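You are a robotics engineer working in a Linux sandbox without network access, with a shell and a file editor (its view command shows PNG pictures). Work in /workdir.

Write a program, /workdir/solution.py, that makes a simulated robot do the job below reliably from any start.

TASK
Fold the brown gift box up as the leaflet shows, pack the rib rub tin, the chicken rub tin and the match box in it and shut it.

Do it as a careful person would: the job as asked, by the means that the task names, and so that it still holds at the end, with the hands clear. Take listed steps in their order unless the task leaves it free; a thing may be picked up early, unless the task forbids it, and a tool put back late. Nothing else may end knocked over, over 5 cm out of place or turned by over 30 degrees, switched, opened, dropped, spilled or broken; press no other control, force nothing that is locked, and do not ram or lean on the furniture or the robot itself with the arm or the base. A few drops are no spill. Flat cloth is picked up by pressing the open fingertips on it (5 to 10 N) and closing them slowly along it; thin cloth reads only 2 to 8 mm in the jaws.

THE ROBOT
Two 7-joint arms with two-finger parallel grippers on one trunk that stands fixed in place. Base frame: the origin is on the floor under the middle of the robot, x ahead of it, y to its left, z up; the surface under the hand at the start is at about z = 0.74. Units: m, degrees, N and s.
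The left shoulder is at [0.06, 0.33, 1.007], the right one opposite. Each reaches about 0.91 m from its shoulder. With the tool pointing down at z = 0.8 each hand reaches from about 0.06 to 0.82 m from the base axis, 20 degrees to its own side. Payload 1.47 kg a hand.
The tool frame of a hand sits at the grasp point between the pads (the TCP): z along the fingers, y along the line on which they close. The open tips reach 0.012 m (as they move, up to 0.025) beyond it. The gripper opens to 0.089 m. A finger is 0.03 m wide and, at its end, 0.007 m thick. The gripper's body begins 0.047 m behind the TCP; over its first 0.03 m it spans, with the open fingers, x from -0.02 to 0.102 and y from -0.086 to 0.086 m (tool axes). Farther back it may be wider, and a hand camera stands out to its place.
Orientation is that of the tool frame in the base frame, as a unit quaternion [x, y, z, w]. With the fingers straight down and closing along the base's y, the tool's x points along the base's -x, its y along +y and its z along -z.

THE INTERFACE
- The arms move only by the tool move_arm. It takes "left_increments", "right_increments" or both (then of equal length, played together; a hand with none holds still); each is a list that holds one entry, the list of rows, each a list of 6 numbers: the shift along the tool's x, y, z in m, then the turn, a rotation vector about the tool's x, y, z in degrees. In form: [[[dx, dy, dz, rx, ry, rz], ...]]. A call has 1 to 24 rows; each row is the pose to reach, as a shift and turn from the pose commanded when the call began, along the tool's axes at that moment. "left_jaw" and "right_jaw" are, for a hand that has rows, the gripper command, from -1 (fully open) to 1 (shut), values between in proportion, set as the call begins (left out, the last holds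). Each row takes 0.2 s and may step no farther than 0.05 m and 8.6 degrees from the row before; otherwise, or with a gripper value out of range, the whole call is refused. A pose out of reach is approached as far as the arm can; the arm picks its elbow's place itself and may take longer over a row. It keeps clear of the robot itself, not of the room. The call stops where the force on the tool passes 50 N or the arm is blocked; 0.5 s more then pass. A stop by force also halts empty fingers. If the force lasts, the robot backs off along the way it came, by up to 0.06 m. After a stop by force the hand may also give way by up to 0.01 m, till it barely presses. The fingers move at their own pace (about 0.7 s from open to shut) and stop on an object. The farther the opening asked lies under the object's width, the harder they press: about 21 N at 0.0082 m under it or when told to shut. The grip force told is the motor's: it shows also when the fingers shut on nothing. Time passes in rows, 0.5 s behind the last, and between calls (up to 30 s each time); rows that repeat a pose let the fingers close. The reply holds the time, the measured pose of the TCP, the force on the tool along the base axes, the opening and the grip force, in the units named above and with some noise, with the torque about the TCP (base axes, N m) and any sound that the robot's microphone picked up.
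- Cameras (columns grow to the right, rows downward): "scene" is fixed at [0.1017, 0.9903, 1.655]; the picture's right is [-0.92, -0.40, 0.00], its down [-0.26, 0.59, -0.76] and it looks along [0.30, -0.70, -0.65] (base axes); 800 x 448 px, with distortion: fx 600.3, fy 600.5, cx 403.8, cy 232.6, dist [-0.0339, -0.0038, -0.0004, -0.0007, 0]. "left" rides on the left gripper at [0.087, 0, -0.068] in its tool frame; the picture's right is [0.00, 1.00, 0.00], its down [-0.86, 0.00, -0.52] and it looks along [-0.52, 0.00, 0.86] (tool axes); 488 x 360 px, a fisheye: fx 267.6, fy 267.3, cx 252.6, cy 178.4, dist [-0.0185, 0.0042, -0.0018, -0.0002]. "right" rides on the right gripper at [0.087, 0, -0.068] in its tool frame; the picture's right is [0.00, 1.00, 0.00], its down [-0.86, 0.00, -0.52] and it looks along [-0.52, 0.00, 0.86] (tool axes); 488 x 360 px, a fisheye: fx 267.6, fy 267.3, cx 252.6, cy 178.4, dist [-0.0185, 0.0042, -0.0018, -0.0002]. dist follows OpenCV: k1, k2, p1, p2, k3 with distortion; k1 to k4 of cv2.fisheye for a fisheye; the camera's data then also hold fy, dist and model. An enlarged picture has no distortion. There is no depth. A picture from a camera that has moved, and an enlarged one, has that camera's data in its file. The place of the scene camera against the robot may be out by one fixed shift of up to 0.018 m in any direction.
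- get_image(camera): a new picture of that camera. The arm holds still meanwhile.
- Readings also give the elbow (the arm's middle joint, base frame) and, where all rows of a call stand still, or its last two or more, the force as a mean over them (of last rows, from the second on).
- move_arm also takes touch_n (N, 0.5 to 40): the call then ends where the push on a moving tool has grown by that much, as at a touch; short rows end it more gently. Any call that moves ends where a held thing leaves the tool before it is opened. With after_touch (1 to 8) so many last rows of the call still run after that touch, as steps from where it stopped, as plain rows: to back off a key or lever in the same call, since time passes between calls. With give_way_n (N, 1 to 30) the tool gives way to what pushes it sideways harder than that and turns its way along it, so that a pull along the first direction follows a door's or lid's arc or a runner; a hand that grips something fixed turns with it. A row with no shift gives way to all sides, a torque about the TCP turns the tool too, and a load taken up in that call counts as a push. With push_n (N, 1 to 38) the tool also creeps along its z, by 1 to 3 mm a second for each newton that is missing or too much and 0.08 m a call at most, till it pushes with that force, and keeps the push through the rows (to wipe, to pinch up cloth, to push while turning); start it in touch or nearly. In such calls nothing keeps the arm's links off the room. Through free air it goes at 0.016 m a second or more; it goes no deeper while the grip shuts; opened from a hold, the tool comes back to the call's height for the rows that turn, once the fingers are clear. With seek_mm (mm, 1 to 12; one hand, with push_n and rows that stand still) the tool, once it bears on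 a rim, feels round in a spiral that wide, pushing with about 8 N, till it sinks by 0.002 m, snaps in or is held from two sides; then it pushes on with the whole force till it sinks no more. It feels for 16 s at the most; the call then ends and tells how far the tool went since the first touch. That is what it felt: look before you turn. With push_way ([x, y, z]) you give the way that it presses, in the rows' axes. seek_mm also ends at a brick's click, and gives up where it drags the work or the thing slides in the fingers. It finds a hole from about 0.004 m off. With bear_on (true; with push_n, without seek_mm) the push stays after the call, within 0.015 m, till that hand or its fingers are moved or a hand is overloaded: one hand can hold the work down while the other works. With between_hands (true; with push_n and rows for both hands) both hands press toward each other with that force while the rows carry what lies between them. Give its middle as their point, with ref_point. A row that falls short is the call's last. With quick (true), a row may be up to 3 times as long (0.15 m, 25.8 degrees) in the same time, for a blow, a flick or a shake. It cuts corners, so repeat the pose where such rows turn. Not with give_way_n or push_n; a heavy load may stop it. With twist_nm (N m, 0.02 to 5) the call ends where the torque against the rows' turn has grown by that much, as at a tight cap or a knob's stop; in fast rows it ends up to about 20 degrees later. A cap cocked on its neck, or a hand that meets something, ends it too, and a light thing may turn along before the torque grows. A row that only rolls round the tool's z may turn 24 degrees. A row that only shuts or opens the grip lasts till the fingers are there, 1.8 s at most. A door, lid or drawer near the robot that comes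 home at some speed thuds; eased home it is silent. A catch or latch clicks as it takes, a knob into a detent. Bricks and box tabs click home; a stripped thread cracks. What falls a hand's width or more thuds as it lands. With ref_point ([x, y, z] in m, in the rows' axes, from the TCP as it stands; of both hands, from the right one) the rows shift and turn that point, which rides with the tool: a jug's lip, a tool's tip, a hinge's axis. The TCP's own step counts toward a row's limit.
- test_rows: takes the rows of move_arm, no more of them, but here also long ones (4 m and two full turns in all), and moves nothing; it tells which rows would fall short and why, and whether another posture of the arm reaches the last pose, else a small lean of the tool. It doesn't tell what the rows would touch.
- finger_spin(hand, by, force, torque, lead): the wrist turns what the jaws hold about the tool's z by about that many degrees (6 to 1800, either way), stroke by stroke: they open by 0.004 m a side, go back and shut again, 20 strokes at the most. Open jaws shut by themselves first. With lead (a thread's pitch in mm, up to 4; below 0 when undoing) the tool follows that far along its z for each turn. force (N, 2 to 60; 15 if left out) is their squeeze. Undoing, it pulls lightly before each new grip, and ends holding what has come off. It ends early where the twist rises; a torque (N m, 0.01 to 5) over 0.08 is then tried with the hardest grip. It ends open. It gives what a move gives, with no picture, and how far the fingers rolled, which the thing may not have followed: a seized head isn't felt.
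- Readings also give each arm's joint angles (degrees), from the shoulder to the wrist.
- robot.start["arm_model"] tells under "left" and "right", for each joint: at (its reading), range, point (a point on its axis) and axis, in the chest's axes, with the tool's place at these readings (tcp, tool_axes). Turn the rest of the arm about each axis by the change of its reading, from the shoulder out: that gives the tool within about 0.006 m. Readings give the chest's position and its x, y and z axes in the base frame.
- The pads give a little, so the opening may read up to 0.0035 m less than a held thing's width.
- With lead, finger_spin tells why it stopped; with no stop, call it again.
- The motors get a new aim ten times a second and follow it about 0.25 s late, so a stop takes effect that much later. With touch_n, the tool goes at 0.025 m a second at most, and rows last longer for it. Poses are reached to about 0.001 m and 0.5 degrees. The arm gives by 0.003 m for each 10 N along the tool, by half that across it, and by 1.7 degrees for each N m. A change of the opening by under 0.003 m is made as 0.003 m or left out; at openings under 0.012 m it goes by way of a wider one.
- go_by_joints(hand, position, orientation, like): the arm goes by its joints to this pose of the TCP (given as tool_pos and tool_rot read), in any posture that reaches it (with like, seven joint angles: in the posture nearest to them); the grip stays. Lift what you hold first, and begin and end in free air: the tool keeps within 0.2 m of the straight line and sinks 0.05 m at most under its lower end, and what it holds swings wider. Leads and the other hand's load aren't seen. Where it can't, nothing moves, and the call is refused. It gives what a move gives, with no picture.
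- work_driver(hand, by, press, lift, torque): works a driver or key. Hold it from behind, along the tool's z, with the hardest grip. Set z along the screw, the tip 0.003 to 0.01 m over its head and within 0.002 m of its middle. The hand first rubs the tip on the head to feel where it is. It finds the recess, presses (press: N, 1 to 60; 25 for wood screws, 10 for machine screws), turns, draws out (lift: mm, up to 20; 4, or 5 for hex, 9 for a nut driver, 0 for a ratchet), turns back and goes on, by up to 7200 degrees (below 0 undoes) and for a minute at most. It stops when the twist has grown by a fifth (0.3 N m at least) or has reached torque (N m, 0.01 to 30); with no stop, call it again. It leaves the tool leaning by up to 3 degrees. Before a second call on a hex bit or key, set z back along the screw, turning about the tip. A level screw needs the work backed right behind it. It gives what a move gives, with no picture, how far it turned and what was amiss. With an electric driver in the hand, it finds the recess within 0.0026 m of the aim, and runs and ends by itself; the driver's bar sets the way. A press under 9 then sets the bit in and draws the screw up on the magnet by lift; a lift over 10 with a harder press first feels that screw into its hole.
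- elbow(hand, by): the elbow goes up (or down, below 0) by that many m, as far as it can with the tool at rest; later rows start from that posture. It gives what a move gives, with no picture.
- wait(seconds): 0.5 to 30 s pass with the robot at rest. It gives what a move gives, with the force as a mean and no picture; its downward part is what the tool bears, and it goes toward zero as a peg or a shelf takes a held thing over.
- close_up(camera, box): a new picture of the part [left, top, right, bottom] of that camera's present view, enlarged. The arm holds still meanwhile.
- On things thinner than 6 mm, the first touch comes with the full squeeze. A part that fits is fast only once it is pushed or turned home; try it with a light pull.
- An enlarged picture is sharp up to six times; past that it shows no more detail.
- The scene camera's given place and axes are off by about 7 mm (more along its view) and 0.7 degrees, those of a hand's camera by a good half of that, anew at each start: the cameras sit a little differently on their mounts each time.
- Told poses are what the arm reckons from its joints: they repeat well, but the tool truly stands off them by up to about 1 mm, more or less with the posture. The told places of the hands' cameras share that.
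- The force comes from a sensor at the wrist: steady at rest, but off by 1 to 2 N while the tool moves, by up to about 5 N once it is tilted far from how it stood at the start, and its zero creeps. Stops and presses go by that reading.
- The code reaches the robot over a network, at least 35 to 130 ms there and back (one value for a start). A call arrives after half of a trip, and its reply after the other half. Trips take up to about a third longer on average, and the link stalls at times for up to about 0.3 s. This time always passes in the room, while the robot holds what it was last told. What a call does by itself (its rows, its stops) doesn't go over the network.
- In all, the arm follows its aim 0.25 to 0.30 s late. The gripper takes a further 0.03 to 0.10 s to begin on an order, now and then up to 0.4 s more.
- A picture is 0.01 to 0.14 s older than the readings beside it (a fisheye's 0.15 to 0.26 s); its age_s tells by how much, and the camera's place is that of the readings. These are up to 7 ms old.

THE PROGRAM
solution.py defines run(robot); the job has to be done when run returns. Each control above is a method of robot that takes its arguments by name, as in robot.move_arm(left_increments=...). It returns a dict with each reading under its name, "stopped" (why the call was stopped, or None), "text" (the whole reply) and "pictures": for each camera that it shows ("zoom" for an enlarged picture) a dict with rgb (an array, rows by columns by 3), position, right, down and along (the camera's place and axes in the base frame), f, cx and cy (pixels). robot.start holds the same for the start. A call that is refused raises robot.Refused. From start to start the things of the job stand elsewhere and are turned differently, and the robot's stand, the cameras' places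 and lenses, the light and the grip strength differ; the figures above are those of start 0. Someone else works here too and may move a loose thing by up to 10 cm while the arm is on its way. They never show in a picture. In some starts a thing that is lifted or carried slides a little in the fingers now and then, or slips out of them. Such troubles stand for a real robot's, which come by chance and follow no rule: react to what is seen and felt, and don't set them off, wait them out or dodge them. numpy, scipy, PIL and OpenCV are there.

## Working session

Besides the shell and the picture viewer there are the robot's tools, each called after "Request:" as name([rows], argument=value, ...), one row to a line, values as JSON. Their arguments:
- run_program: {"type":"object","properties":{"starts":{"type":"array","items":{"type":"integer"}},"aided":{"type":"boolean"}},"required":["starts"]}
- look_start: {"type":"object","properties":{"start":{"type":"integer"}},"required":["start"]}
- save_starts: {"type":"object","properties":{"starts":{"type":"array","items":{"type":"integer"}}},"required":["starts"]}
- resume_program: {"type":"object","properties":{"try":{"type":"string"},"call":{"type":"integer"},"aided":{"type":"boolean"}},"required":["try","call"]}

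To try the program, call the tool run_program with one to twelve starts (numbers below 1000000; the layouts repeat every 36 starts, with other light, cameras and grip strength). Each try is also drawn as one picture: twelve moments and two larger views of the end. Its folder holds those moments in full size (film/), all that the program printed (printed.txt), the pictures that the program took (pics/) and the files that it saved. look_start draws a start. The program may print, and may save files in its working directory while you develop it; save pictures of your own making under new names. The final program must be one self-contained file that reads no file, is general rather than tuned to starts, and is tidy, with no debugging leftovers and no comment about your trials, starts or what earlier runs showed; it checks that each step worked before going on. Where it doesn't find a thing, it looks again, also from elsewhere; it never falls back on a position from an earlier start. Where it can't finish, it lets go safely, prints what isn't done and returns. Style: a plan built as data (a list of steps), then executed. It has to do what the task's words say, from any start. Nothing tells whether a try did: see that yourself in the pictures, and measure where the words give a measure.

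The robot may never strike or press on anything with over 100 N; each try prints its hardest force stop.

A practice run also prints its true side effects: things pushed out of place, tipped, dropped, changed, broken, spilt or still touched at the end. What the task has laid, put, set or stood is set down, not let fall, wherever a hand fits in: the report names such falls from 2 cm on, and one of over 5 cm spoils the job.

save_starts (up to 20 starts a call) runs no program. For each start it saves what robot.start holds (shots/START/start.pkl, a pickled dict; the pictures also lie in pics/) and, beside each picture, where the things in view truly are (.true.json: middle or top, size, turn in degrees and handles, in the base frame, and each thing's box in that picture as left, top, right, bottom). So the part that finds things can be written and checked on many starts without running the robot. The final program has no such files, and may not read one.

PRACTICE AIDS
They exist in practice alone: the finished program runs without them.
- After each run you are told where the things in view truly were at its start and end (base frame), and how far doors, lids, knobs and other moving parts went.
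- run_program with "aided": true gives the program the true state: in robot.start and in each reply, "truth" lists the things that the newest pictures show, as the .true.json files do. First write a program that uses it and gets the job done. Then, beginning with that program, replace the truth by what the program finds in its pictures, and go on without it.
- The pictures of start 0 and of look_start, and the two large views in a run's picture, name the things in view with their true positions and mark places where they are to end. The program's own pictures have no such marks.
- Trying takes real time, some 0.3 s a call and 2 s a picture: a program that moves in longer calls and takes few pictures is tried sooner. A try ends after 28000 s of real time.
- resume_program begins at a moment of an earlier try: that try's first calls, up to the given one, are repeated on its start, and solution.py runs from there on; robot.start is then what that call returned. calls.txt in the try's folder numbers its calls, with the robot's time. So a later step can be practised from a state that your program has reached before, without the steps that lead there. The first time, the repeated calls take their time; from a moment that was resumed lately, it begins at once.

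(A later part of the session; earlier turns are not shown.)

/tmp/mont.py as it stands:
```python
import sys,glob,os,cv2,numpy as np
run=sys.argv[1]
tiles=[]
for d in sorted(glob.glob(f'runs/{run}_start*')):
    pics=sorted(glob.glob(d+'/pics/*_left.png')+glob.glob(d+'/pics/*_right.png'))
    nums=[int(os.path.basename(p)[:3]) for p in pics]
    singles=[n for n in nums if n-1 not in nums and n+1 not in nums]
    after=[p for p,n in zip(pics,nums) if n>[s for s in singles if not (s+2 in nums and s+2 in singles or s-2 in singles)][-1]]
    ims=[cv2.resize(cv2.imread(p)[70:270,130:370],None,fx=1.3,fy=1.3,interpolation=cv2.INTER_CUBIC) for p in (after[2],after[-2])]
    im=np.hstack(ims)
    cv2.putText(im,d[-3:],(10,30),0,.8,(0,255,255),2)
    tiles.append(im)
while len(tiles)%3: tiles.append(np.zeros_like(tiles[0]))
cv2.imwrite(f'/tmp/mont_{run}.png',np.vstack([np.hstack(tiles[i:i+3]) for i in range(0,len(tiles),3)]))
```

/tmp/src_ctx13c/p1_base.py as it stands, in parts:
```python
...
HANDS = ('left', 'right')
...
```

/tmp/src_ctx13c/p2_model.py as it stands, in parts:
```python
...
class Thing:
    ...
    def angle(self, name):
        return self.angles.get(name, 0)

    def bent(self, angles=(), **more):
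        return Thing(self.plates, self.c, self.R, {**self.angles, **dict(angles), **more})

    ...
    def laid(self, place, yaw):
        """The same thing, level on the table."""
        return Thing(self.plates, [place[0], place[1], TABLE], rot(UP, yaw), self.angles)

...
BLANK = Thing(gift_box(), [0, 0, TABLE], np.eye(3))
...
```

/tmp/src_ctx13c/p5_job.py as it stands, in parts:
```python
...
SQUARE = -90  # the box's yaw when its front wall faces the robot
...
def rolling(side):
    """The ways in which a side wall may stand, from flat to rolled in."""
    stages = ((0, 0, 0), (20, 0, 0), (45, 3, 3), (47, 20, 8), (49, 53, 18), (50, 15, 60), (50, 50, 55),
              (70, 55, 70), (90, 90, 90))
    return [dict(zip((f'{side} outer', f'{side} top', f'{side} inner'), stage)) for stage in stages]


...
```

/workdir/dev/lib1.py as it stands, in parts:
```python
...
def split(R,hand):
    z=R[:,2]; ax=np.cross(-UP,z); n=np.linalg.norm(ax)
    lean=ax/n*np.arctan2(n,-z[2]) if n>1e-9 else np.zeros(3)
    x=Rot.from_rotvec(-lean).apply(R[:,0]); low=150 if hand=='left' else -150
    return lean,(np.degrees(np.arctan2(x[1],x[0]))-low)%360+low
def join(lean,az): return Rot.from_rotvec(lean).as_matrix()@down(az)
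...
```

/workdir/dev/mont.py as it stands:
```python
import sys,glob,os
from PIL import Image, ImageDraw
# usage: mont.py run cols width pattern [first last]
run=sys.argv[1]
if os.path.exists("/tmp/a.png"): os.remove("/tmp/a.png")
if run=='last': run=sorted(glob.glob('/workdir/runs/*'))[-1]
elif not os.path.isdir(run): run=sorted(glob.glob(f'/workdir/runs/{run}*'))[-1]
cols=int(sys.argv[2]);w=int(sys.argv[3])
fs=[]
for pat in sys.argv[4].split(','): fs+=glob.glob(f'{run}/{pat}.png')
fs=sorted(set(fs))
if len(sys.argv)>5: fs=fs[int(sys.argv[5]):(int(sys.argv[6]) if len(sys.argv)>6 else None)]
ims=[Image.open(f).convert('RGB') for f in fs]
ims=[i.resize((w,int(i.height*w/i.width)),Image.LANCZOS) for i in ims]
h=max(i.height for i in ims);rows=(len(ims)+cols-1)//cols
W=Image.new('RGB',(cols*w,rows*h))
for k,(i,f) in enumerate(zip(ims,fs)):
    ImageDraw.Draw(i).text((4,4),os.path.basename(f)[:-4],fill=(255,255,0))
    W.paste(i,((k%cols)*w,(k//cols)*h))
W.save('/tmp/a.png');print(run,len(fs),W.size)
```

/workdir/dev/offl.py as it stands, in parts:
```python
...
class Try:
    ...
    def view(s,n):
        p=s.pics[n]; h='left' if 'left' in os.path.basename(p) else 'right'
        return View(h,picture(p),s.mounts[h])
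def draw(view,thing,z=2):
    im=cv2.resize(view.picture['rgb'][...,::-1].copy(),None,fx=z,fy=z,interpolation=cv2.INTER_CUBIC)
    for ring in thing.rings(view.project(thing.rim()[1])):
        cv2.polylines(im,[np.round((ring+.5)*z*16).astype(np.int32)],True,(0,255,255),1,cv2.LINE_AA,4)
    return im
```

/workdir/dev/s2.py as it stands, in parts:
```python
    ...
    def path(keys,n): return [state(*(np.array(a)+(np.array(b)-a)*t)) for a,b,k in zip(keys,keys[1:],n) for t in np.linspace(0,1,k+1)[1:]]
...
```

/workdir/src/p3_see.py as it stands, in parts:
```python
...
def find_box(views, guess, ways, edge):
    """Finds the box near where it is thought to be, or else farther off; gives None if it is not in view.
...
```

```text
truly, at the end (base frame, m): brown gift box left wall top middle [0.477, 0.106, 0.815], turned to 87.9 degrees (shut 90.0, open 0.0); brown gift box right wall top middle [0.478, -0.104, 0.815], turned to 87.4 degrees (shut 90.0, open 0.0); brown gift box left outer wall middle [0.477, 0.109, 0.778], turned to 89.6 degrees (shut 90.0, open 0.0); brown gift box left lid wing middle [0.477, 0.098, 0.786], turned to 89.2 degrees (shut 90.0, open 0.0); brown gift box right outer wall middle [0.478, -0.108, 0.778], turned to 89.6 degrees (shut 90.0, open 0.0); brown gift box right lid wing middle [0.478, -0.097, 0.786], turned to 89.2 degrees (shut 90.0, open 0.0); brown gift box left inner wall middle [0.477, 0.102, 0.779], turned to 91.5 degrees (shut 90.0, open 0.0); brown gift box right inner wall middle [0.478, -0.101, 0.779], turned to 92.1 degrees (shut 90.0, open 0.0); brown gift box front wall middle [0.41, 0.001, 0.778], turned to 89.3 degrees (shut 90.0, open 0.0); brown gift box lid middle [0.477, 0.001, 0.813], turned to 90.2 degrees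 (shut 90.0, open 0.0); brown gift box back wall middle [0.543, 0.001, 0.778], turned to 91.0 degrees (shut 90.0, open 0.0)
truly, parts that move: brown gift box right front ear turns from 90 (shut) to 0 (open) degrees: -0 at the start, -0.9 to 172 on the way, 89.6 at the end; brown gift box front wall turns from 90 (shut) to 0 (open) degrees: 0 at the start, 0 to 90.6 on the way, 89.3 at the end; brown gift box right outer wall turns from 90 (shut) to 0 (open) degrees: -0 at the start, -0 to 90.3 on the way, 89.6 at the end; brown gift box right wall top turns from 90 (shut) to 0 (open) degrees: 0 at the start, 0 to 99.9 on the way, 87.4 at the end; brown gift box left front ear turns from 90 (shut) to 0 (open) degrees: -0 at the start, -0.9 to 172 on the way, 89.6 at the end; brown gift box left outer wall turns from 90 (shut) to 0 (open) degrees: 0 at the start, 0 to 90.3 on the way, 89.6 at the end; brown gift box left wall top turns from 90 (shut) to 0 (open) degrees: 0 at the start, 0 to 99.7 on the way, 87.9 at the end; brown gift box right inner wall turns from 90 (shut) to 0 (open) degrees: 0 at the start, 0 to 108.4 on the way, 92.1 at the end
The box is folded, packed and shut.

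start 257: the program ran to its end; ended at 578 s after 348 calls; force stops 0; side effects: none; picture: runs/081_start257/film.png
truly, at the start (base frame, m): brown gift box middle [0.528, 0.037, 0.741], turned -82.0 degrees; rib rub tin middle [0.526, -0.37, 0.748], turned -146.0 degrees; brown gift box inside top [0.532, 0.038, 0.743], turned -82.0 degrees; chicken rub tin middle [0.729, -0.28, 0.748], turned 25.0 degrees; match box middle [0.596, 0.402, 0.748], turned 142.0 degrees; brown gift box left front ear middle [0.409, 0.157, 0.741], turned to -0.0 degrees (shut 90.0, open 0.0); brown gift box left outer wall middle [0.508, 0.181, 0.741], turned to 0.0 degrees (shut 90.0, open 0.0); brown gift box right inner wall middle [0.56, -0.185, 0.741], turned to 0.0 degrees (shut 90.0, open 0.0); brown gift box left wall top middle [0.502, 0.22, 0.741], turned to 0.0 degrees (shut 90.0, open 0.0); brown gift box left inner wall middle [0.497, 0.259, 0.741], turned to 0.0 degrees (shut 90.0, open 0.0); brown gift box front wall middle [0.426, 0.023, 0.741], turned to 0.0 degrees (shut 90.0, open 0.0); brown gift box right wall top middle [0.554, -0.146, 0.741], turned to 0.0 degrees (shut 90.0, open 0.0); brown gift box left back ear middle [0.61, 0.185, 0.741], turned to 0.0 degrees (shut 90.0, open 0.0); brown gift box right outer wall middle [0.549, -0.106, 0.741], turned to 0.0 degrees (shut 90.0, open 0.0); brown gift box right back ear middle [0.648, -0.082, 0.741], turned to 0.0 degrees (shut 90.0, open 0.0); brown gift box right front ear middle [0.446, -0.111, 0.741], turned to -0.0 degrees (shut 90.0, open 0.0)
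truly, at the end (base frame, m): brown gift box right wall top middle [0.477, -0.107, 0.815], turned to 87.7 degrees (shut 90.0, open 0.0); brown gift box left wall top middle [0.477, 0.104, 0.815], turned to 86.9 degrees (shut 90.0, open 0.0); brown gift box right outer wall middle [0.477, -0.11, 0.778], turned to 89.6 degrees (shut 90.0, open 0.0); brown gift box right lid wing middle [0.477, -0.099, 0.786], turned to 89.2 degrees (shut 90.0, open 0.0); brown gift box left outer wall middle [0.477, 0.107, 0.778], turned to 89.6 degrees (shut 90.0, open 0.0); brown gift box left lid wing middle [0.478, 0.096, 0.786], turned to 89.2 degrees (shut 90.0, open 0.0); brown gift box right inner wall middle [0.477, -0.103, 0.779], turned to 91.7 degrees (shut 90.0, open 0.0); brown gift box left inner wall middle [0.477, 0.1, 0.779], turned to 92.6 degrees (shut 90.0, open 0.0); brown gift box front wall middle [0.41, -0.001, 0.778], turned to 89.3 degrees (shut 90.0, open 0.0); brown gift box lid middle [0.478, -0.001, 0.813], turned to 90.1 degrees (shut 90.0, open 0.0)
truly, parts that move: brown gift box left front ear turns from 90 (shut) to 0 (open) degrees: -0 at the start, -1 to 172 on the way, 89.6 at the end; brown gift box left outer wall turns from 90 (shut) to 0 (open) degrees: 0 at the start, 0 to 90.3 on the way, 89.6 at the end; brown gift box right inner wall turns from 90 (shut) to 0 (open) degrees: 0 at the start, 0 to 109 on the way, 91.7 at the end; brown gift box left wall top turns from 90 (shut) to 0 (open) degrees: 0 at the start, -0.1 to 99.6 on the way, 86.9 at the end; brown gift box left inner wall turns from 90 (shut) to 0 (open) degrees: 0 at the start, 0 to 109.2 on the way, 92.6 at the end; brown gift box front wall turns from 90 (shut) to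 0 (open) degrees: 0 at the start, 0 to 91.4 on the way, 89.3 at the end; brown gift box right wall top turns from 90 (shut) to 0 (open) degrees: 0 at the start, 0 to 99.9 on the way, 87.7 at the end; brown gift box left back ear turns from 90 (shut) to 0 (open) degrees: 0 at the start, -4 to 161.9 on the way, 89.6 at the end
Could not bring the blank to the table's edge: the right hand lost its hold.
The box is folded, packed and shut.

start 258: the program ran to its end; ended at 622 s after 373 calls; force stops 0; side effects: none; picture: runs/081_start258/film.png
truly, at the start (base frame, m): brown gift box middle [0.557, 0.025, 0.741], turned -157.0 degrees; rib rub tin middle [0.383, -0.391, 0.748], turned 154.0 degrees; brown gift box inside top [0.559, 0.021, 0.743], turned -157.0 degrees; chicken rub tin middle [0.544, -0.382, 0.748], turned -116.0 degrees; match box middle [0.522, 0.406, 0.748], turned -168.0 degrees; brown gift box right back ear middle [0.472, -0.121, 0.741], turned to 0.0 degrees (shut 90.0, open 0.0); brown gift box right lid wing middle [0.522, -0.212, 0.741], turned to 0.0 degrees (shut 90.0, open 0.0); brown gift box front wall middle [0.518, 0.12, 0.741], turned to 0.0 degrees (shut 90.0, open 0.0); brown gift box right wall top middle [0.387, -0.046, 0.741], turned to 0.0 degrees (shut 90.0, open 0.0); brown gift box right inner wall middle [0.351, -0.062, 0.741], turned to 0.0 degrees (shut 90.0, open 0.0); brown gift box right outer wall middle [0.424, -0.031, 0.741], turned to 0.0 degrees (shut 90.0, open 0.0); brown gift box right front ear middle [0.394, 0.067, 0.741], turned to -0.0 degrees (shut 90.0, open 0.0); brown gift box back wall middle [0.597, -0.07, 0.741], turned to -0.0 degrees (shut 90.0, open 0.0);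 brown gift box left front ear middle [0.643, 0.171, 0.741], turned to -0.0 degrees (shut 90.0, open 0.0); brown gift box lid middle [0.636, -0.164, 0.741], turned to 0.0 degrees (shut 90.0, open 0.0); brown gift box left outer wall middle [0.691, 0.081, 0.741], turned to 0.0 degrees (shut 90.0, open 0.0)
truly, at the end (base frame, m): brown gift box left wall top middle [0.478, 0.106, 0.815], turned to 87.5 degrees (shut 90.0, open 0.0); brown gift box right wall top middle [0.478, -0.104, 0.815], turned to 86.9 degrees (shut 90.0, open 0.0); brown gift box left outer wall middle [0.478, 0.11, 0.778], turned to 89.6 degrees (shut 90.0, open 0.0); brown gift box left lid wing middle [0.478, 0.099, 0.786], turned to 89.2 degrees (shut 90.0, open 0.0); brown gift box right outer wall middle [0.478, -0.107, 0.778], turned to 89.6 degrees (shut 90.0, open 0.0); brown gift box right lid wing middle [0.479, -0.096, 0.785], turned to 89.2 degrees (shut 90.0, open 0.0); brown gift box left inner wall middle [0.478, 0.103, 0.779], turned to 91.9 degrees (shut 90.0, open 0.0); brown gift box right inner wall middle [0.478, -0.1, 0.779], turned to 92.5 degrees (shut 90.0, open 0.0); brown gift box front wall middle [0.411, 0.001, 0.778], turned to 89.3 degrees (shut 90.0, open 0.0); brown gift box lid middle [0.479, 0.001, 0.813], turned to 90.3 degrees (shut 90.0, open 0.0)
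truly, parts that move: brown gift box right back ear turns from 90 (shut) to 0 (open) degrees: 0 at the start, -1 to 169.9 on the way, 89.6 at the end; brown gift box right lid wing turns from 90 (shut) to 0 (open) degrees: 0 at the start, 0 to 169.9 on the way, 89.2 at the end; brown gift box front wall turns from 90 (shut) to 0 (open) degrees: 0 at the start, 0 to 91.3 on the way, 89.3 at the end; brown gift box right wall top turns from 90 (shut) to 0 (open) degrees: 0 at the start, 0 to 99.3 on the way, 86.9 at the end; brown gift box right inner wall turns from 90 (shut) to 0 (open) degrees: 0 at the start, 0 to 108.3 on the way, 92.5 at the end; brown gift box right outer wall turns from 90 (shut) to 0 (open) degrees: 0 at the start, 0 to 90.3 on the way, 89.6 at the end; brown gift box right front ear turns from 90 (shut) to 0 (open) degrees: -0 at the start, -1 to 172 on the way, 89.6 at the end; brown gift box back wall turns from 90 (shut) to 0 (open) degrees: -0 at the start, -0 to 91.1 on the way, 91 at the end
Could not pack the rib rub tin: something is in the way.
The box is folded, packed and shut.

start 259: the program ran to its end; ended at 578 s after 350 calls; force stops 0; side effects: none; picture: runs/081_start259/film.png
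truly, at the start (base frame, m): brown gift box middle [0.386, 0.017, 0.741], turned -85.0 degrees; rib rub tin middle [0.502, -0.292, 0.748], turned -178.0 degrees; brown gift box inside top [0.39, 0.017, 0.743], turned -85.0 degrees; chicken rub tin middle [0.624, -0.354, 0.748], turned 164.0 degrees; match box middle [0.471, 0.382, 0.748], turned 41.0 degrees; brown gift box left back ear middle [0.475, 0.16, 0.741], turned to 0.0 degrees (shut 90.0, open 0.0); brown gift box left outer wall middle [0.373, 0.161, 0.741], turned to 0.0 degrees (shut 90.0, open 0.0); brown gift box back wall middle [0.489, 0.026, 0.741], turned to -0.0 degrees (shut 90.0, open 0.0); brown gift box right inner wall middle [0.406, -0.206, 0.741], turned to 0.0 degrees (shut 90.0, open 0.0); brown gift box left wall top middle [0.37, 0.201, 0.741], turned to 0.0 degrees (shut 90.0, open 0.0); brown gift box right wall top middle [0.403, -0.167, 0.741], turned to 0.0 degrees (shut 90.0, open 0.0); brown gift box left lid wing middle [0.579, 0.159, 0.741], turned to 0.0 degrees (shut 90.0, open 0.0); brown gift box right outer wall middle [0.399, -0.128, 0.741], turned to -0.0 degrees (shut 90.0, open 0.0); brown gift box left inner wall middle [0.366, 0.24, 0.741], turned to 0.0 degrees (shut 90.0, open 0.0); brown gift box lid middle [0.59, 0.035, 0.741], turned to -0.0 degrees (shut 90.0, open 0.0); brown gift box right back ear middle [0.499, -0.109, 0.741], turned to 0.0 degrees (shut 90.0, open 0.0)
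truly, at the end (base frame, m): brown gift box right wall top middle [0.473, -0.106, 0.815], turned to 88.0 degrees (shut 90.0, open 0.0); brown gift box left wall top middle [0.475, 0.105, 0.815], turned to 88.2 degrees (shut 90.0, open 0.0); brown gift box right outer wall middle [0.473, -0.109, 0.778], turned to 89.6 degrees (shut 90.0, open 0.0); brown gift box right lid wing middle [0.473, -0.098, 0.786], turned to 89.2 degrees (shut 90.0, open 0.0); brown gift box left lid wing middle [0.475, 0.097, 0.786], turned to 89.2 degrees (shut 90.0, open 0.0); brown gift box left outer wall middle [0.475, 0.108, 0.778], turned to 89.6 degrees (shut 90.0, open 0.0); brown gift box right inner wall middle [0.473, -0.102, 0.779], turned to 91.4 degrees (shut 90.0, open 0.0); brown gift box front wall middle [0.407, 0.0, 0.778], turned to 89.3 degrees (shut 90.0, open 0.0); brown gift box lid middle [0.474, 0.0, 0.813], turned to 89.9 degrees (shut 90.0, open 0.0)
truly, parts that move: brown gift box left back ear turns from 90 (shut) to 0 (open) degrees: 0 at the start, -4.3 to 164.8 on the way, 89.6 at the end; brown gift box left outer wall turns from 90 (shut) to 0 (open) degrees: 0 at the start, 0 to 90.3 on the way, 89.6 at the end; brown gift box back wall turns from 90 (shut) to 0 (open) degrees: -0 at the start, -0 to 91.1 on the way, 91 at the end; brown gift box right inner wall turns from 90 (shut) to 0 (open) degrees: 0 at the start, 0 to 109 on the way, 91.4 at the end; brown gift box left wall top turns from 90 (shut) to 0 (open) degrees: 0 at the start, 0 to 99.6 on the way, 88.2 at the end; brown gift box right wall top turns from 90 (shut) to 0 (open) degrees: 0 at the start, 0 to 99.7 on the way, 88 at the end; brown gift box left lid wing turns from 90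 (shut) to 0 (open) degrees: 0 at the start, -0.1 to 166.7 on the way, 89.2 at the end; brown gift box right outer wall turns from 90 (shut) to 0 (open) degrees: -0 at the start, -0.1 to 90.3 on the way, 89.6 at the end
The box is folded, packed and shut.
```

```bash
cd /workdir && python3 /tmp/mont.py 081; for d in runs/077_* runs/078_* runs/081_*; do grep -H "Could not\|Not done" $d/printed.txt | cut -c1-170; done; for d in runs/077_* runs/078_* runs/081_*; do grep -l "Could not" $d/printed.txt; done | wc -l; for d in runs/077_* runs/078_* runs/081_*; do md5sum $d/solution.py | cut -c1-8; done | sort | uniq -c; md5sum solution.py; ls runs | cut -c1-3 | uniq -c | tail -14
```

```text
runs/077_start262/printed.txt:Could not pack the chicken rub tin: the right hand lost its hold.
runs/077_start264/printed.txt:Could not bring the blank to the table's edge: a finger came down on the match box.
runs/077_start266/printed.txt:Could not bring the blank to the table's edge: the right hand did not get hold of the chicken rub tin.
runs/077_start268/printed.txt:Could not roll the right side wall in: the walls do not stand upright.
runs/077_start268/printed.txt:Could not pack the chicken rub tin: the right hand lost its hold.
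runs/077_start270/printed.txt:Could not raise the front wall: the right hand did not get hold of the front wall.
runs/077_start270/printed.txt:Could not raise the front wall: the right arm finds no way.
runs/077_start271/printed.txt:Could not bring the blank to the table's edge: the left hand lost its hold.
runs/077_start271/printed.txt:Could not bring the blank to the table's edge: the left hand did not get hold of the match box.
runs/078_start236/printed.txt:Could not raise the front wall: the arm was stopped in row 1 (left hand): the force on the tool passed its limit at 50 N (the readings are f
runs/078_start239/printed.txt:Could not pack the chicken rub tin: a finger came down on the chicken rub tin.
runs/078_start244/printed.txt:Could not bring the blank to the table's edge: the right hand did not get hold of the chicken rub tin.
runs/081_start248/printed.txt:Could not pack the rib rub tin: the right hand did not get hold of the rib rub tin.
runs/081_start248/printed.txt:Could not pack the rib rub tin: the right hand lost its hold.
runs/081_start249/printed.txt:Could not roll the right side wall in: the walls do not stand upright.
runs/081_start249/printed.txt:Could not pack the match box: the left hand lost its hold.
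runs/081_start250/printed.txt:Could not bring the blank to the table's edge: a finger came down on the match box.
runs/081_start253/printed.txt:Could not pack the chicken rub tin: the right hand lost its hold.
runs/081_start254/printed.txt:Could not bring the blank to the table's edge: the left hand did not get hold of the match box.
runs/081_start257/printed.txt:Could not bring the blank to the table's edge: the right hand lost its hold.
runs/081_start258/printed.txt:Could not pack the rib rub tin: something is in the way.
16
     36 2f31f0fb
2f31f0fba9bef4b7230d5a27c55bb6c5  solution.py
      1 068
      1 069
      1 070
     12 071
      4 072
     12 073
     12 074
     12 075
      8 076
     12 077
     12 078
      1 079
      1 080
     12 081
```

View /tmp/mont_081.png

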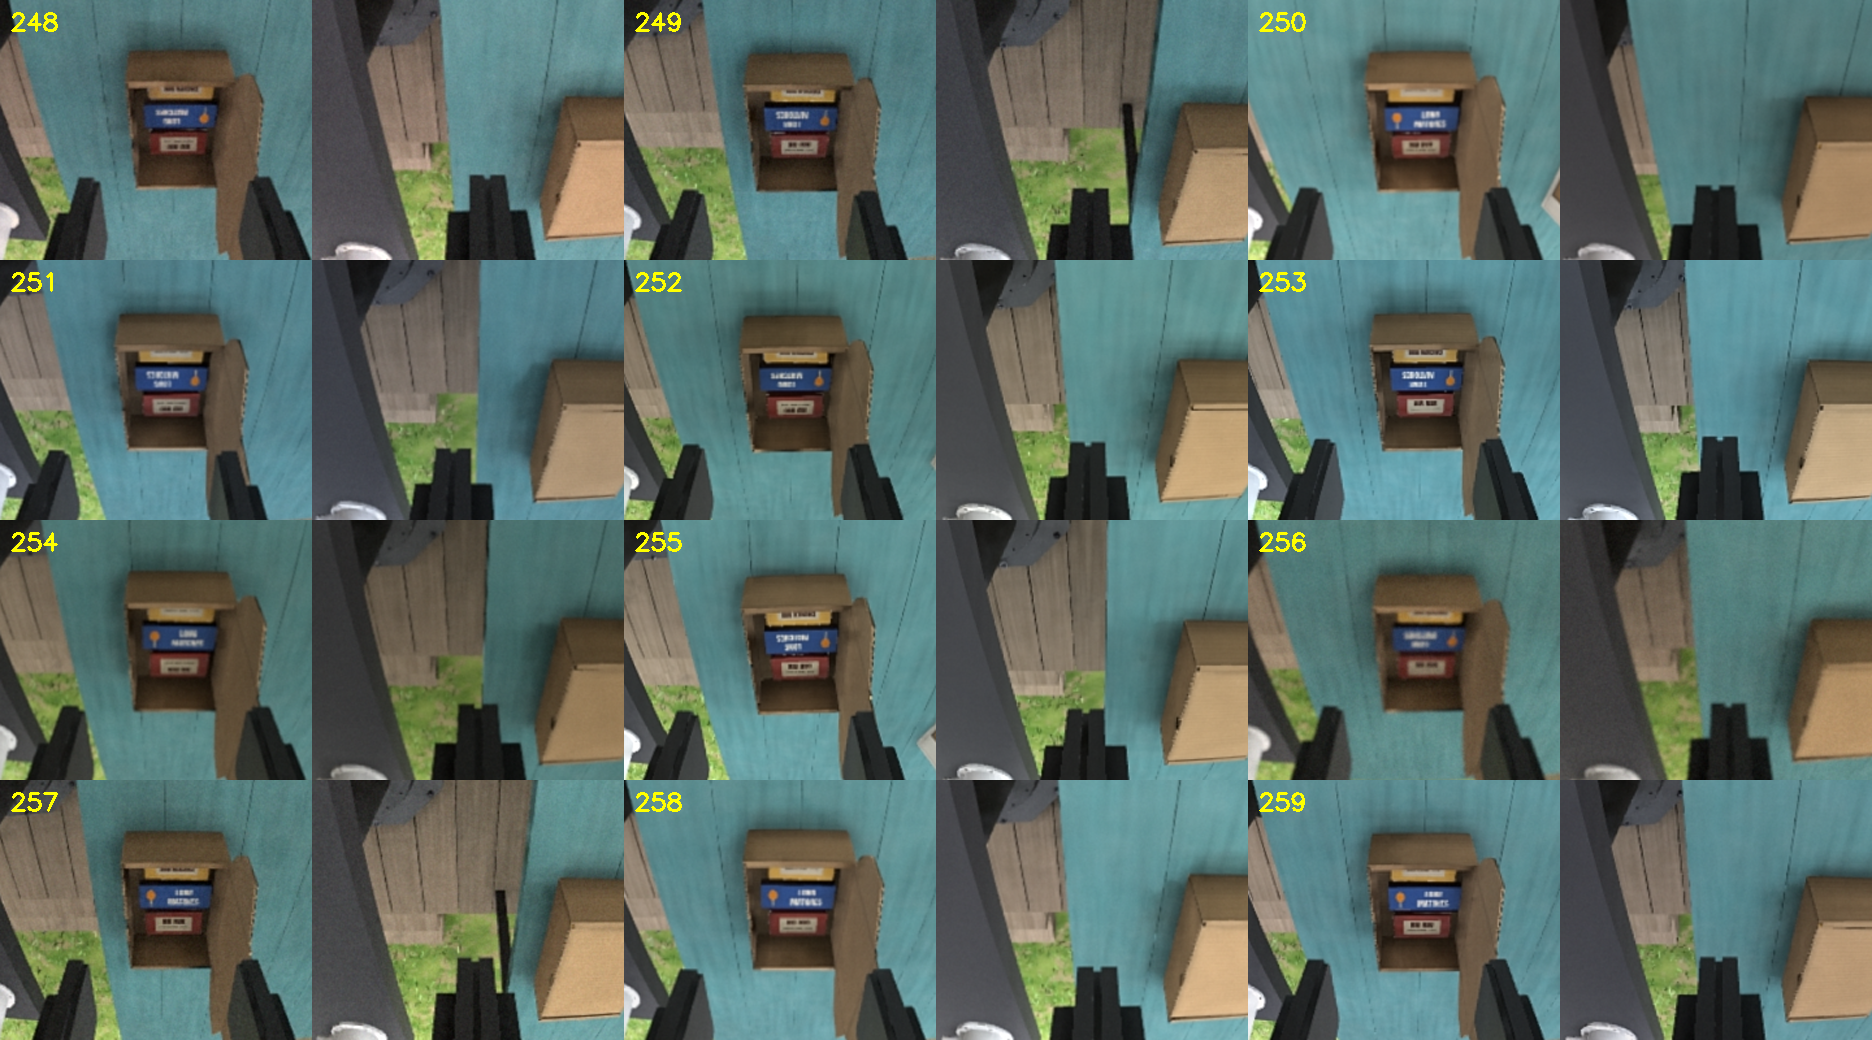

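```bash
cd /workdir && grep -l "upright" runs/07[345]_*/printed.txt; sed -n 1218,1236p solution.py; cat dev/offl.py; python3 - <<'E'
for d in ('runs/081_start249','runs/077_start268'):
    L=[l.split() for l in open(d+'/calls.txt') if l.strip() and l.split()[0].isdigit()]
    print(d,' '.join(f"{c[0]}:{c[1]}:{c[3][:2]}" for c in L if 170<=int(c[0])<=275))
E
```

```text
runs/075_start227/printed.txt
runs/075_start231/printed.txt
                seat(opening, x)
        arms.move(*fingers(0.07, (70, 40, 0)), free=True)
        self.box = box.bent(rolling(hand)[-1], **{f'{hand} {wall} ear': 90 for wall in ('front', 'back')})
        require(arms.clicks >= 2, "the side wall's tabs did not click home")

    # ------------------------------------------------------------ the things that go into the box

    def grasp(self, name, hand):
        """The pose that holds an item by its long sides."""
        item, easiest = self.items[name], SIDE[hand] * 60
        R = down(easiest + wrap(item.yaw - easiest, 180))
        return tip(item.c + R[:, 0] * 0.012 + UP * 0.006, R @ rot((0, 1, 0), -3), ITEMS[name].width / 1000)

    def see_item(self, hand, name):
        """Finds an item anew with one hand's camera; gives whether it is in view."""
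        near = np.linalg.norm(GRID - self.items[name].c, axis=-1) < 0.22
        found = find_item(self.arms.views([hand]), name, near)
        self.items[name] = found or self.items[name]
        return found is not None
"""offline access to a try's pictures with the present sources"""
import glob,json,os,cv2,numpy as np
exec(''.join(open(f).read() for f in sorted(glob.glob('/workdir/src/p*.py'))))
def picture(p):
    d=json.load(open(p[:-4]+'.json')); d={k:(np.array(v) if isinstance(v,list) else v) for k,v in d.items()}
    d['rgb']=cv2.imread(p)[...,::-1].copy(); return d
class Try:
    def __init__(s,d):
        s.d=d='/workdir/runs/'+d
        calls=[l.split() for l in open(d+'/calls.txt') if l.strip() and l.split()[0].isdigit()]
        gi=[int(c[0]) for c in calls if c[3]=='get_image']
        pics=[p for p in sorted(glob.glob(d+'/pics/*_left.png')+glob.glob(d+'/pics/*_right.png')) if not os.path.basename(p).startswith('000')]
        s.pics=dict(zip(gi,pics)); s.mounts={h:np.zeros(6) for h in HANDS}
        v=[s.view(n) for n in gi[:8]]
        fit(v,find_blank(v,find_edge(v)),'card',calibrate=True); s.edge=find_edge(v)
    def view(s,n):
        p=s.pics[n]; h='left' if 'left' in os.path.basename(p) else 'right'
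        return View(h,picture(p),s.mounts[h])
def draw(view,thing,z=2):
    im=cv2.resize(view.picture['rgb'][...,::-1].copy(),None,fx=z,fy=z,interpolation=cv2.INTER_CUBIC)
    for ring in thing.rings(view.project(thing.rim()[1])):
        cv2.polylines(im,[np.round((ring+.5)*z*16).astype(np.int32)],True,(0,255,255),1,cv2.LINE_AA,4)
    return im
runs/081_start249 170:284.4:mo 171:285.4:wa 172:285.5:ge 173:285.6:ge 174:288.4:mo 175:289.2:mo 176:290.6:mo 177:291.8:mo 178:292.7:mo 179:293.9:mo 180:295.0:mo 181:297.2:mo 182:298.1:mo 183:299.3:mo 184:300.5:mo 185:302.3:mo 186:308.2:go 187:309.2:wa 188:309.3:ge 189:309.4:ge 190:313.0:go 191:315.2:mo 192:316.5:mo 193:319.8:mo 194:320.9:wa 195:321.0:ge 196:321.1:ge 197:322.9:mo 198:326.0:go 199:327.2:mo 200:329.7:mo 201:332.1:go 202:333.2:wa 203:333.2:ge 204:333.3:ge 205:336.4:go 206:339.1:mo 207:340.7:mo 208:341.7:wa 209:341.8:ge 210:341.9:ge 211:345.6:go 212:347.1:mo 213:348.5:mo 214:351.9:mo 215:352.9:wa 216:353.0:ge 217:353.1:ge 218:356.1:mo 219:357.3:mo 220:358.7:mo 221:359.5:mo 222:360.8:mo 223:361.9:mo 224:363.1:mo 225:365.2:mo 226:366.0:mo 227:367.0:mo 228:368.9:mo 229:371.4:go 230:373.8:go 231:374.8:wa 232:374.9:ge 233:374.9:ge 234:377.6:go 235:378.7:wa 236:378.7:ge 237:380.1:mo 238:381.7:mo 239:383.4:mo 240:388.7:mo 241:389.9:mo 242:391.0:wa 243:391.0:ge 244:391.1:ge 245:393.2:mo 246:397.9:mo 247:398.9:mo 248:399.6:mo 249:400.8:mo 250:402.4:mo 251:404.1:mo 252:406.5:mo 253:411.6:go 254:412.7:wa 255:412.7:ge 256:412.8:ge 257:417.4:go 258:418.4:wa 259:418.5:ge 260:419.7:mo 261:421.3:mo 262:423.0:mo 263:426.6:mo 264:427.6:wa 265:427.7:ge 266:427.8:ge 267:430.2:mo 268:434.9:mo 269:436.4:mo 270:437.1:mo 271:438.3:mo 272:439.8:mo 273:441.6:mo 274:444.7:mo 275:449.2:go
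runs/077_start268 170:297.1:mo 171:298.4:mo 172:299.8:mo 173:301.1:mo 174:302.9:mo 175:304.2:mo 176:306.0:mo 177:310.1:go 178:311.2:wa 179:311.3:ge 180:311.5:ge 181:315.3:go 182:316.9:mo 183:318.4:mo 184:322.4:mo 185:323.6:wa 186:323.6:ge 187:323.8:ge 188:326.7:mo 189:328.1:mo 190:329.6:mo 191:330.4:mo 192:331.8:mo 193:333.2:mo 194:335.5:mo 195:337.7:mo 196:338.7:mo 197:340.0:mo 198:341.0:mo 199:342.9:mo 200:348.9:go 201:350.0:wa 202:350.1:ge 203:350.2:ge 204:353.9:go 205:355.4:mo 206:357.6:mo 207:360.9:mo 208:362.0:wa 209:362.1:ge 210:362.3:ge 211:364.1:mo 212:367.3:go 213:368.6:mo 214:371.2:mo 215:374.4:go 216:375.5:wa 217:375.6:ge 218:375.8:ge 219:378.8:go 220:380.9:mo 221:382.5:mo 222:383.6:wa 223:383.7:ge 224:383.9:ge 225:387.6:go 226:389.1:mo 227:390.5:mo 228:393.8:mo 229:394.9:wa 230:395.0:ge 231:395.1:ge 232:398.2:mo 233:399.6:mo 234:401.1:mo 235:401.9:mo 236:402.9:mo 237:404.1:mo 238:405.6:mo 239:407.9:mo 240:408.9:mo 241:409.9:mo 242:411.9:mo 243:414.5:go 244:416.9:go 245:418.1:wa 246:418.2:ge 247:418.3:ge 248:422.6:go 249:423.7:wa 250:423.8:ge 251:425.1:mo 252:426.8:mo 253:428.4:mo 254:432.9:mo 255:433.9:wa 256:434.1:ge 257:434.2:ge 258:436.5:mo 259:441.2:mo 260:442.3:mo 261:443.2:mo 262:444.4:mo 263:446.0:mo 264:447.9:mo 265:450.3:mo 266:455.8:go 267:456.9:wa 268:457.0:ge 269:457.1:ge 270:460.3:go 271:461.4:wa 272:461.5:ge 273:462.8:mo 274:464.5:mo 275:466.3:mo
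```

```bash
cd /workdir && cat > /tmp/up.py <<'E'
import sys; sys.path.insert(0,'dev')
from offl import *
tiles=[]
for d,groups in (('081_start249',[(188,189),(195,196),(216,217)]),('077_start268',[(202,203),(209,210),(230,231)])):
    T=Try(d); row=[]
    box=BLANK.laid((max(0.495,T.edge+0.1),0),SQUARE).bent({**rolling('left')[-1],**{f'{h} {w} ear':90 for h in HANDS for w in ('front','back')}},front=90,back=90)
    for i,g in enumerate(groups):
        v=[T.view(n) for n in g]
        b=box if i==0 else box.bent({'right outer':86,'right top':6,'right inner':6})
        f=find_box(v,b,({'front':73},{'back':76}) if i else rolling('right'),T.edge)
        print(d,g,np.round(f.c,4),round(f.yaw,1),{k:round(f.angle(k),1) for k in ('front','back','lid','flap')})
        if i==0: box=f
        if i: row+=[draw(x,f,1) for x in v]
    tiles.append(np.hstack(row))
cv2.imwrite('/tmp/up.png',np.vstack(tiles))
E
python3 /tmp/up.py
```

```text
081_start249 (188, 189) [ 4.956e-01 -2.000e-04  7.400e-01] -89.5 {'front': np.float64(89.8), 'back': np.float64(89.3), 'lid': np.float64(-1.0), 'flap': np.float64(-2.2)}
081_start249 (195, 196) [0.4964 0.     0.74  ] -89.0 {'front': np.float64(69.5), 'back': np.float64(90.3), 'lid': np.float64(-1.3), 'flap': np.float64(-2.2)}
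081_start249 (216, 217) [0.4972 0.0013 0.74  ] -89.2 {'front': np.float64(89.8), 'back': np.float64(91.3), 'lid': np.float64(-1.7), 'flap': np.float64(-2.2)}
077_start268 (202, 203) [4.979e-01 2.000e-04 7.400e-01] -89.2 {'front': np.float64(90.2), 'back': np.float64(89.9), 'lid': np.float64(-0.9), 'flap': np.float64(-0.9)}
077_start268 (209, 210) [ 0.4976 -0.0028  0.74  ] -88.9 {'front': np.float64(71.1), 'back': np.float64(90.8), 'lid': np.float64(-1.8), 'flap': np.float64(-0.9)}
077_start268 (230, 231) [ 0.4981 -0.0025  0.74  ] -89.4 {'front': np.float64(90.2), 'back': np.float64(91.5), 'lid': np.float64(-2.0), 'flap': np.float64(-0.9)}
```

View /tmp/up.png

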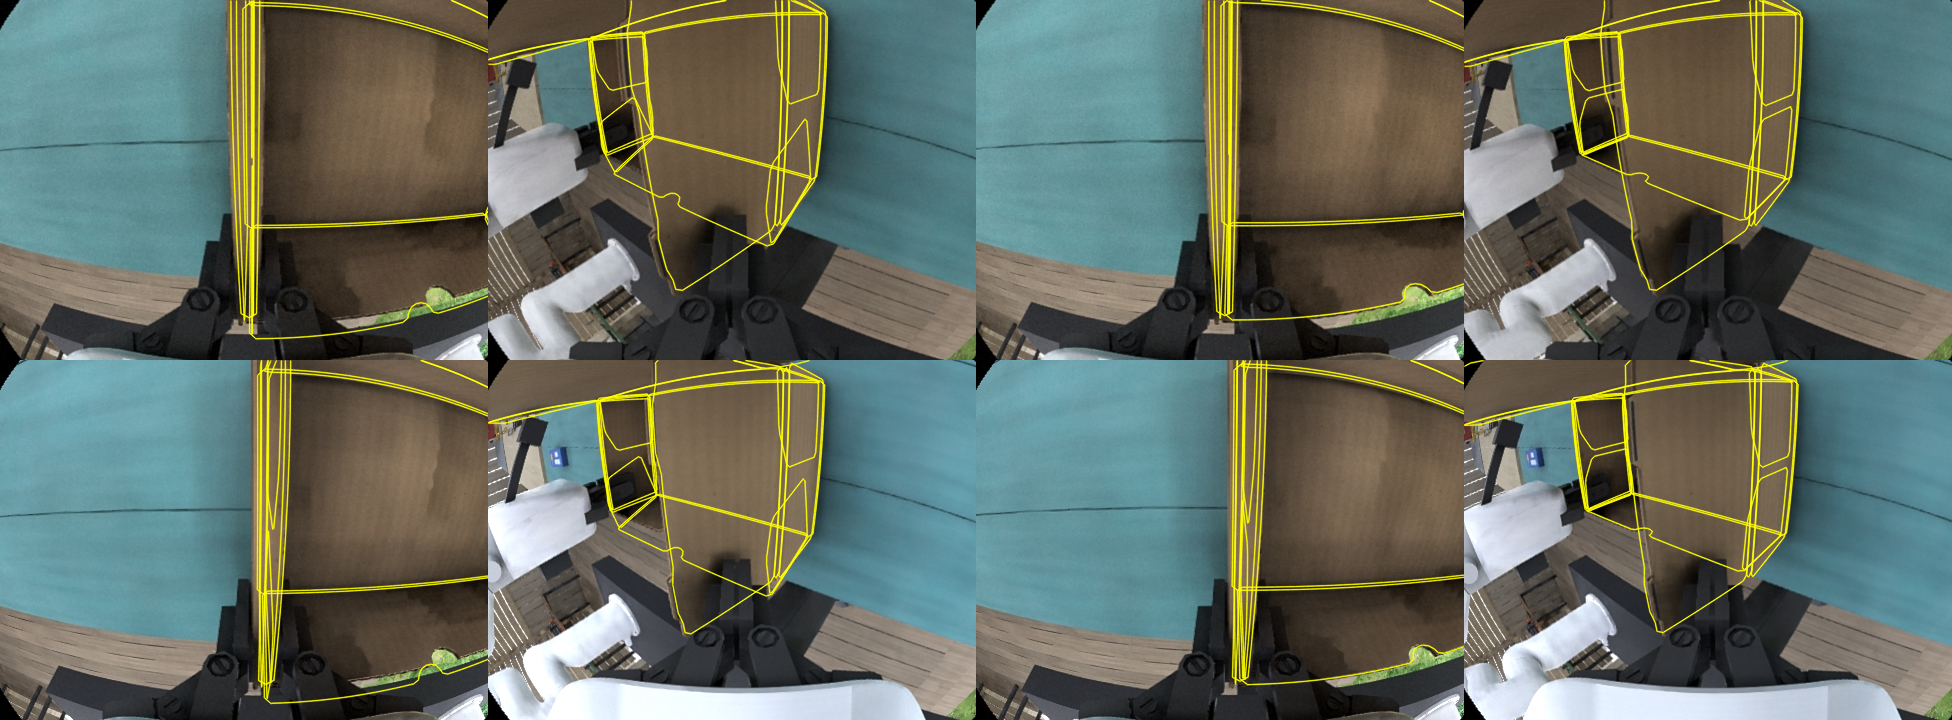

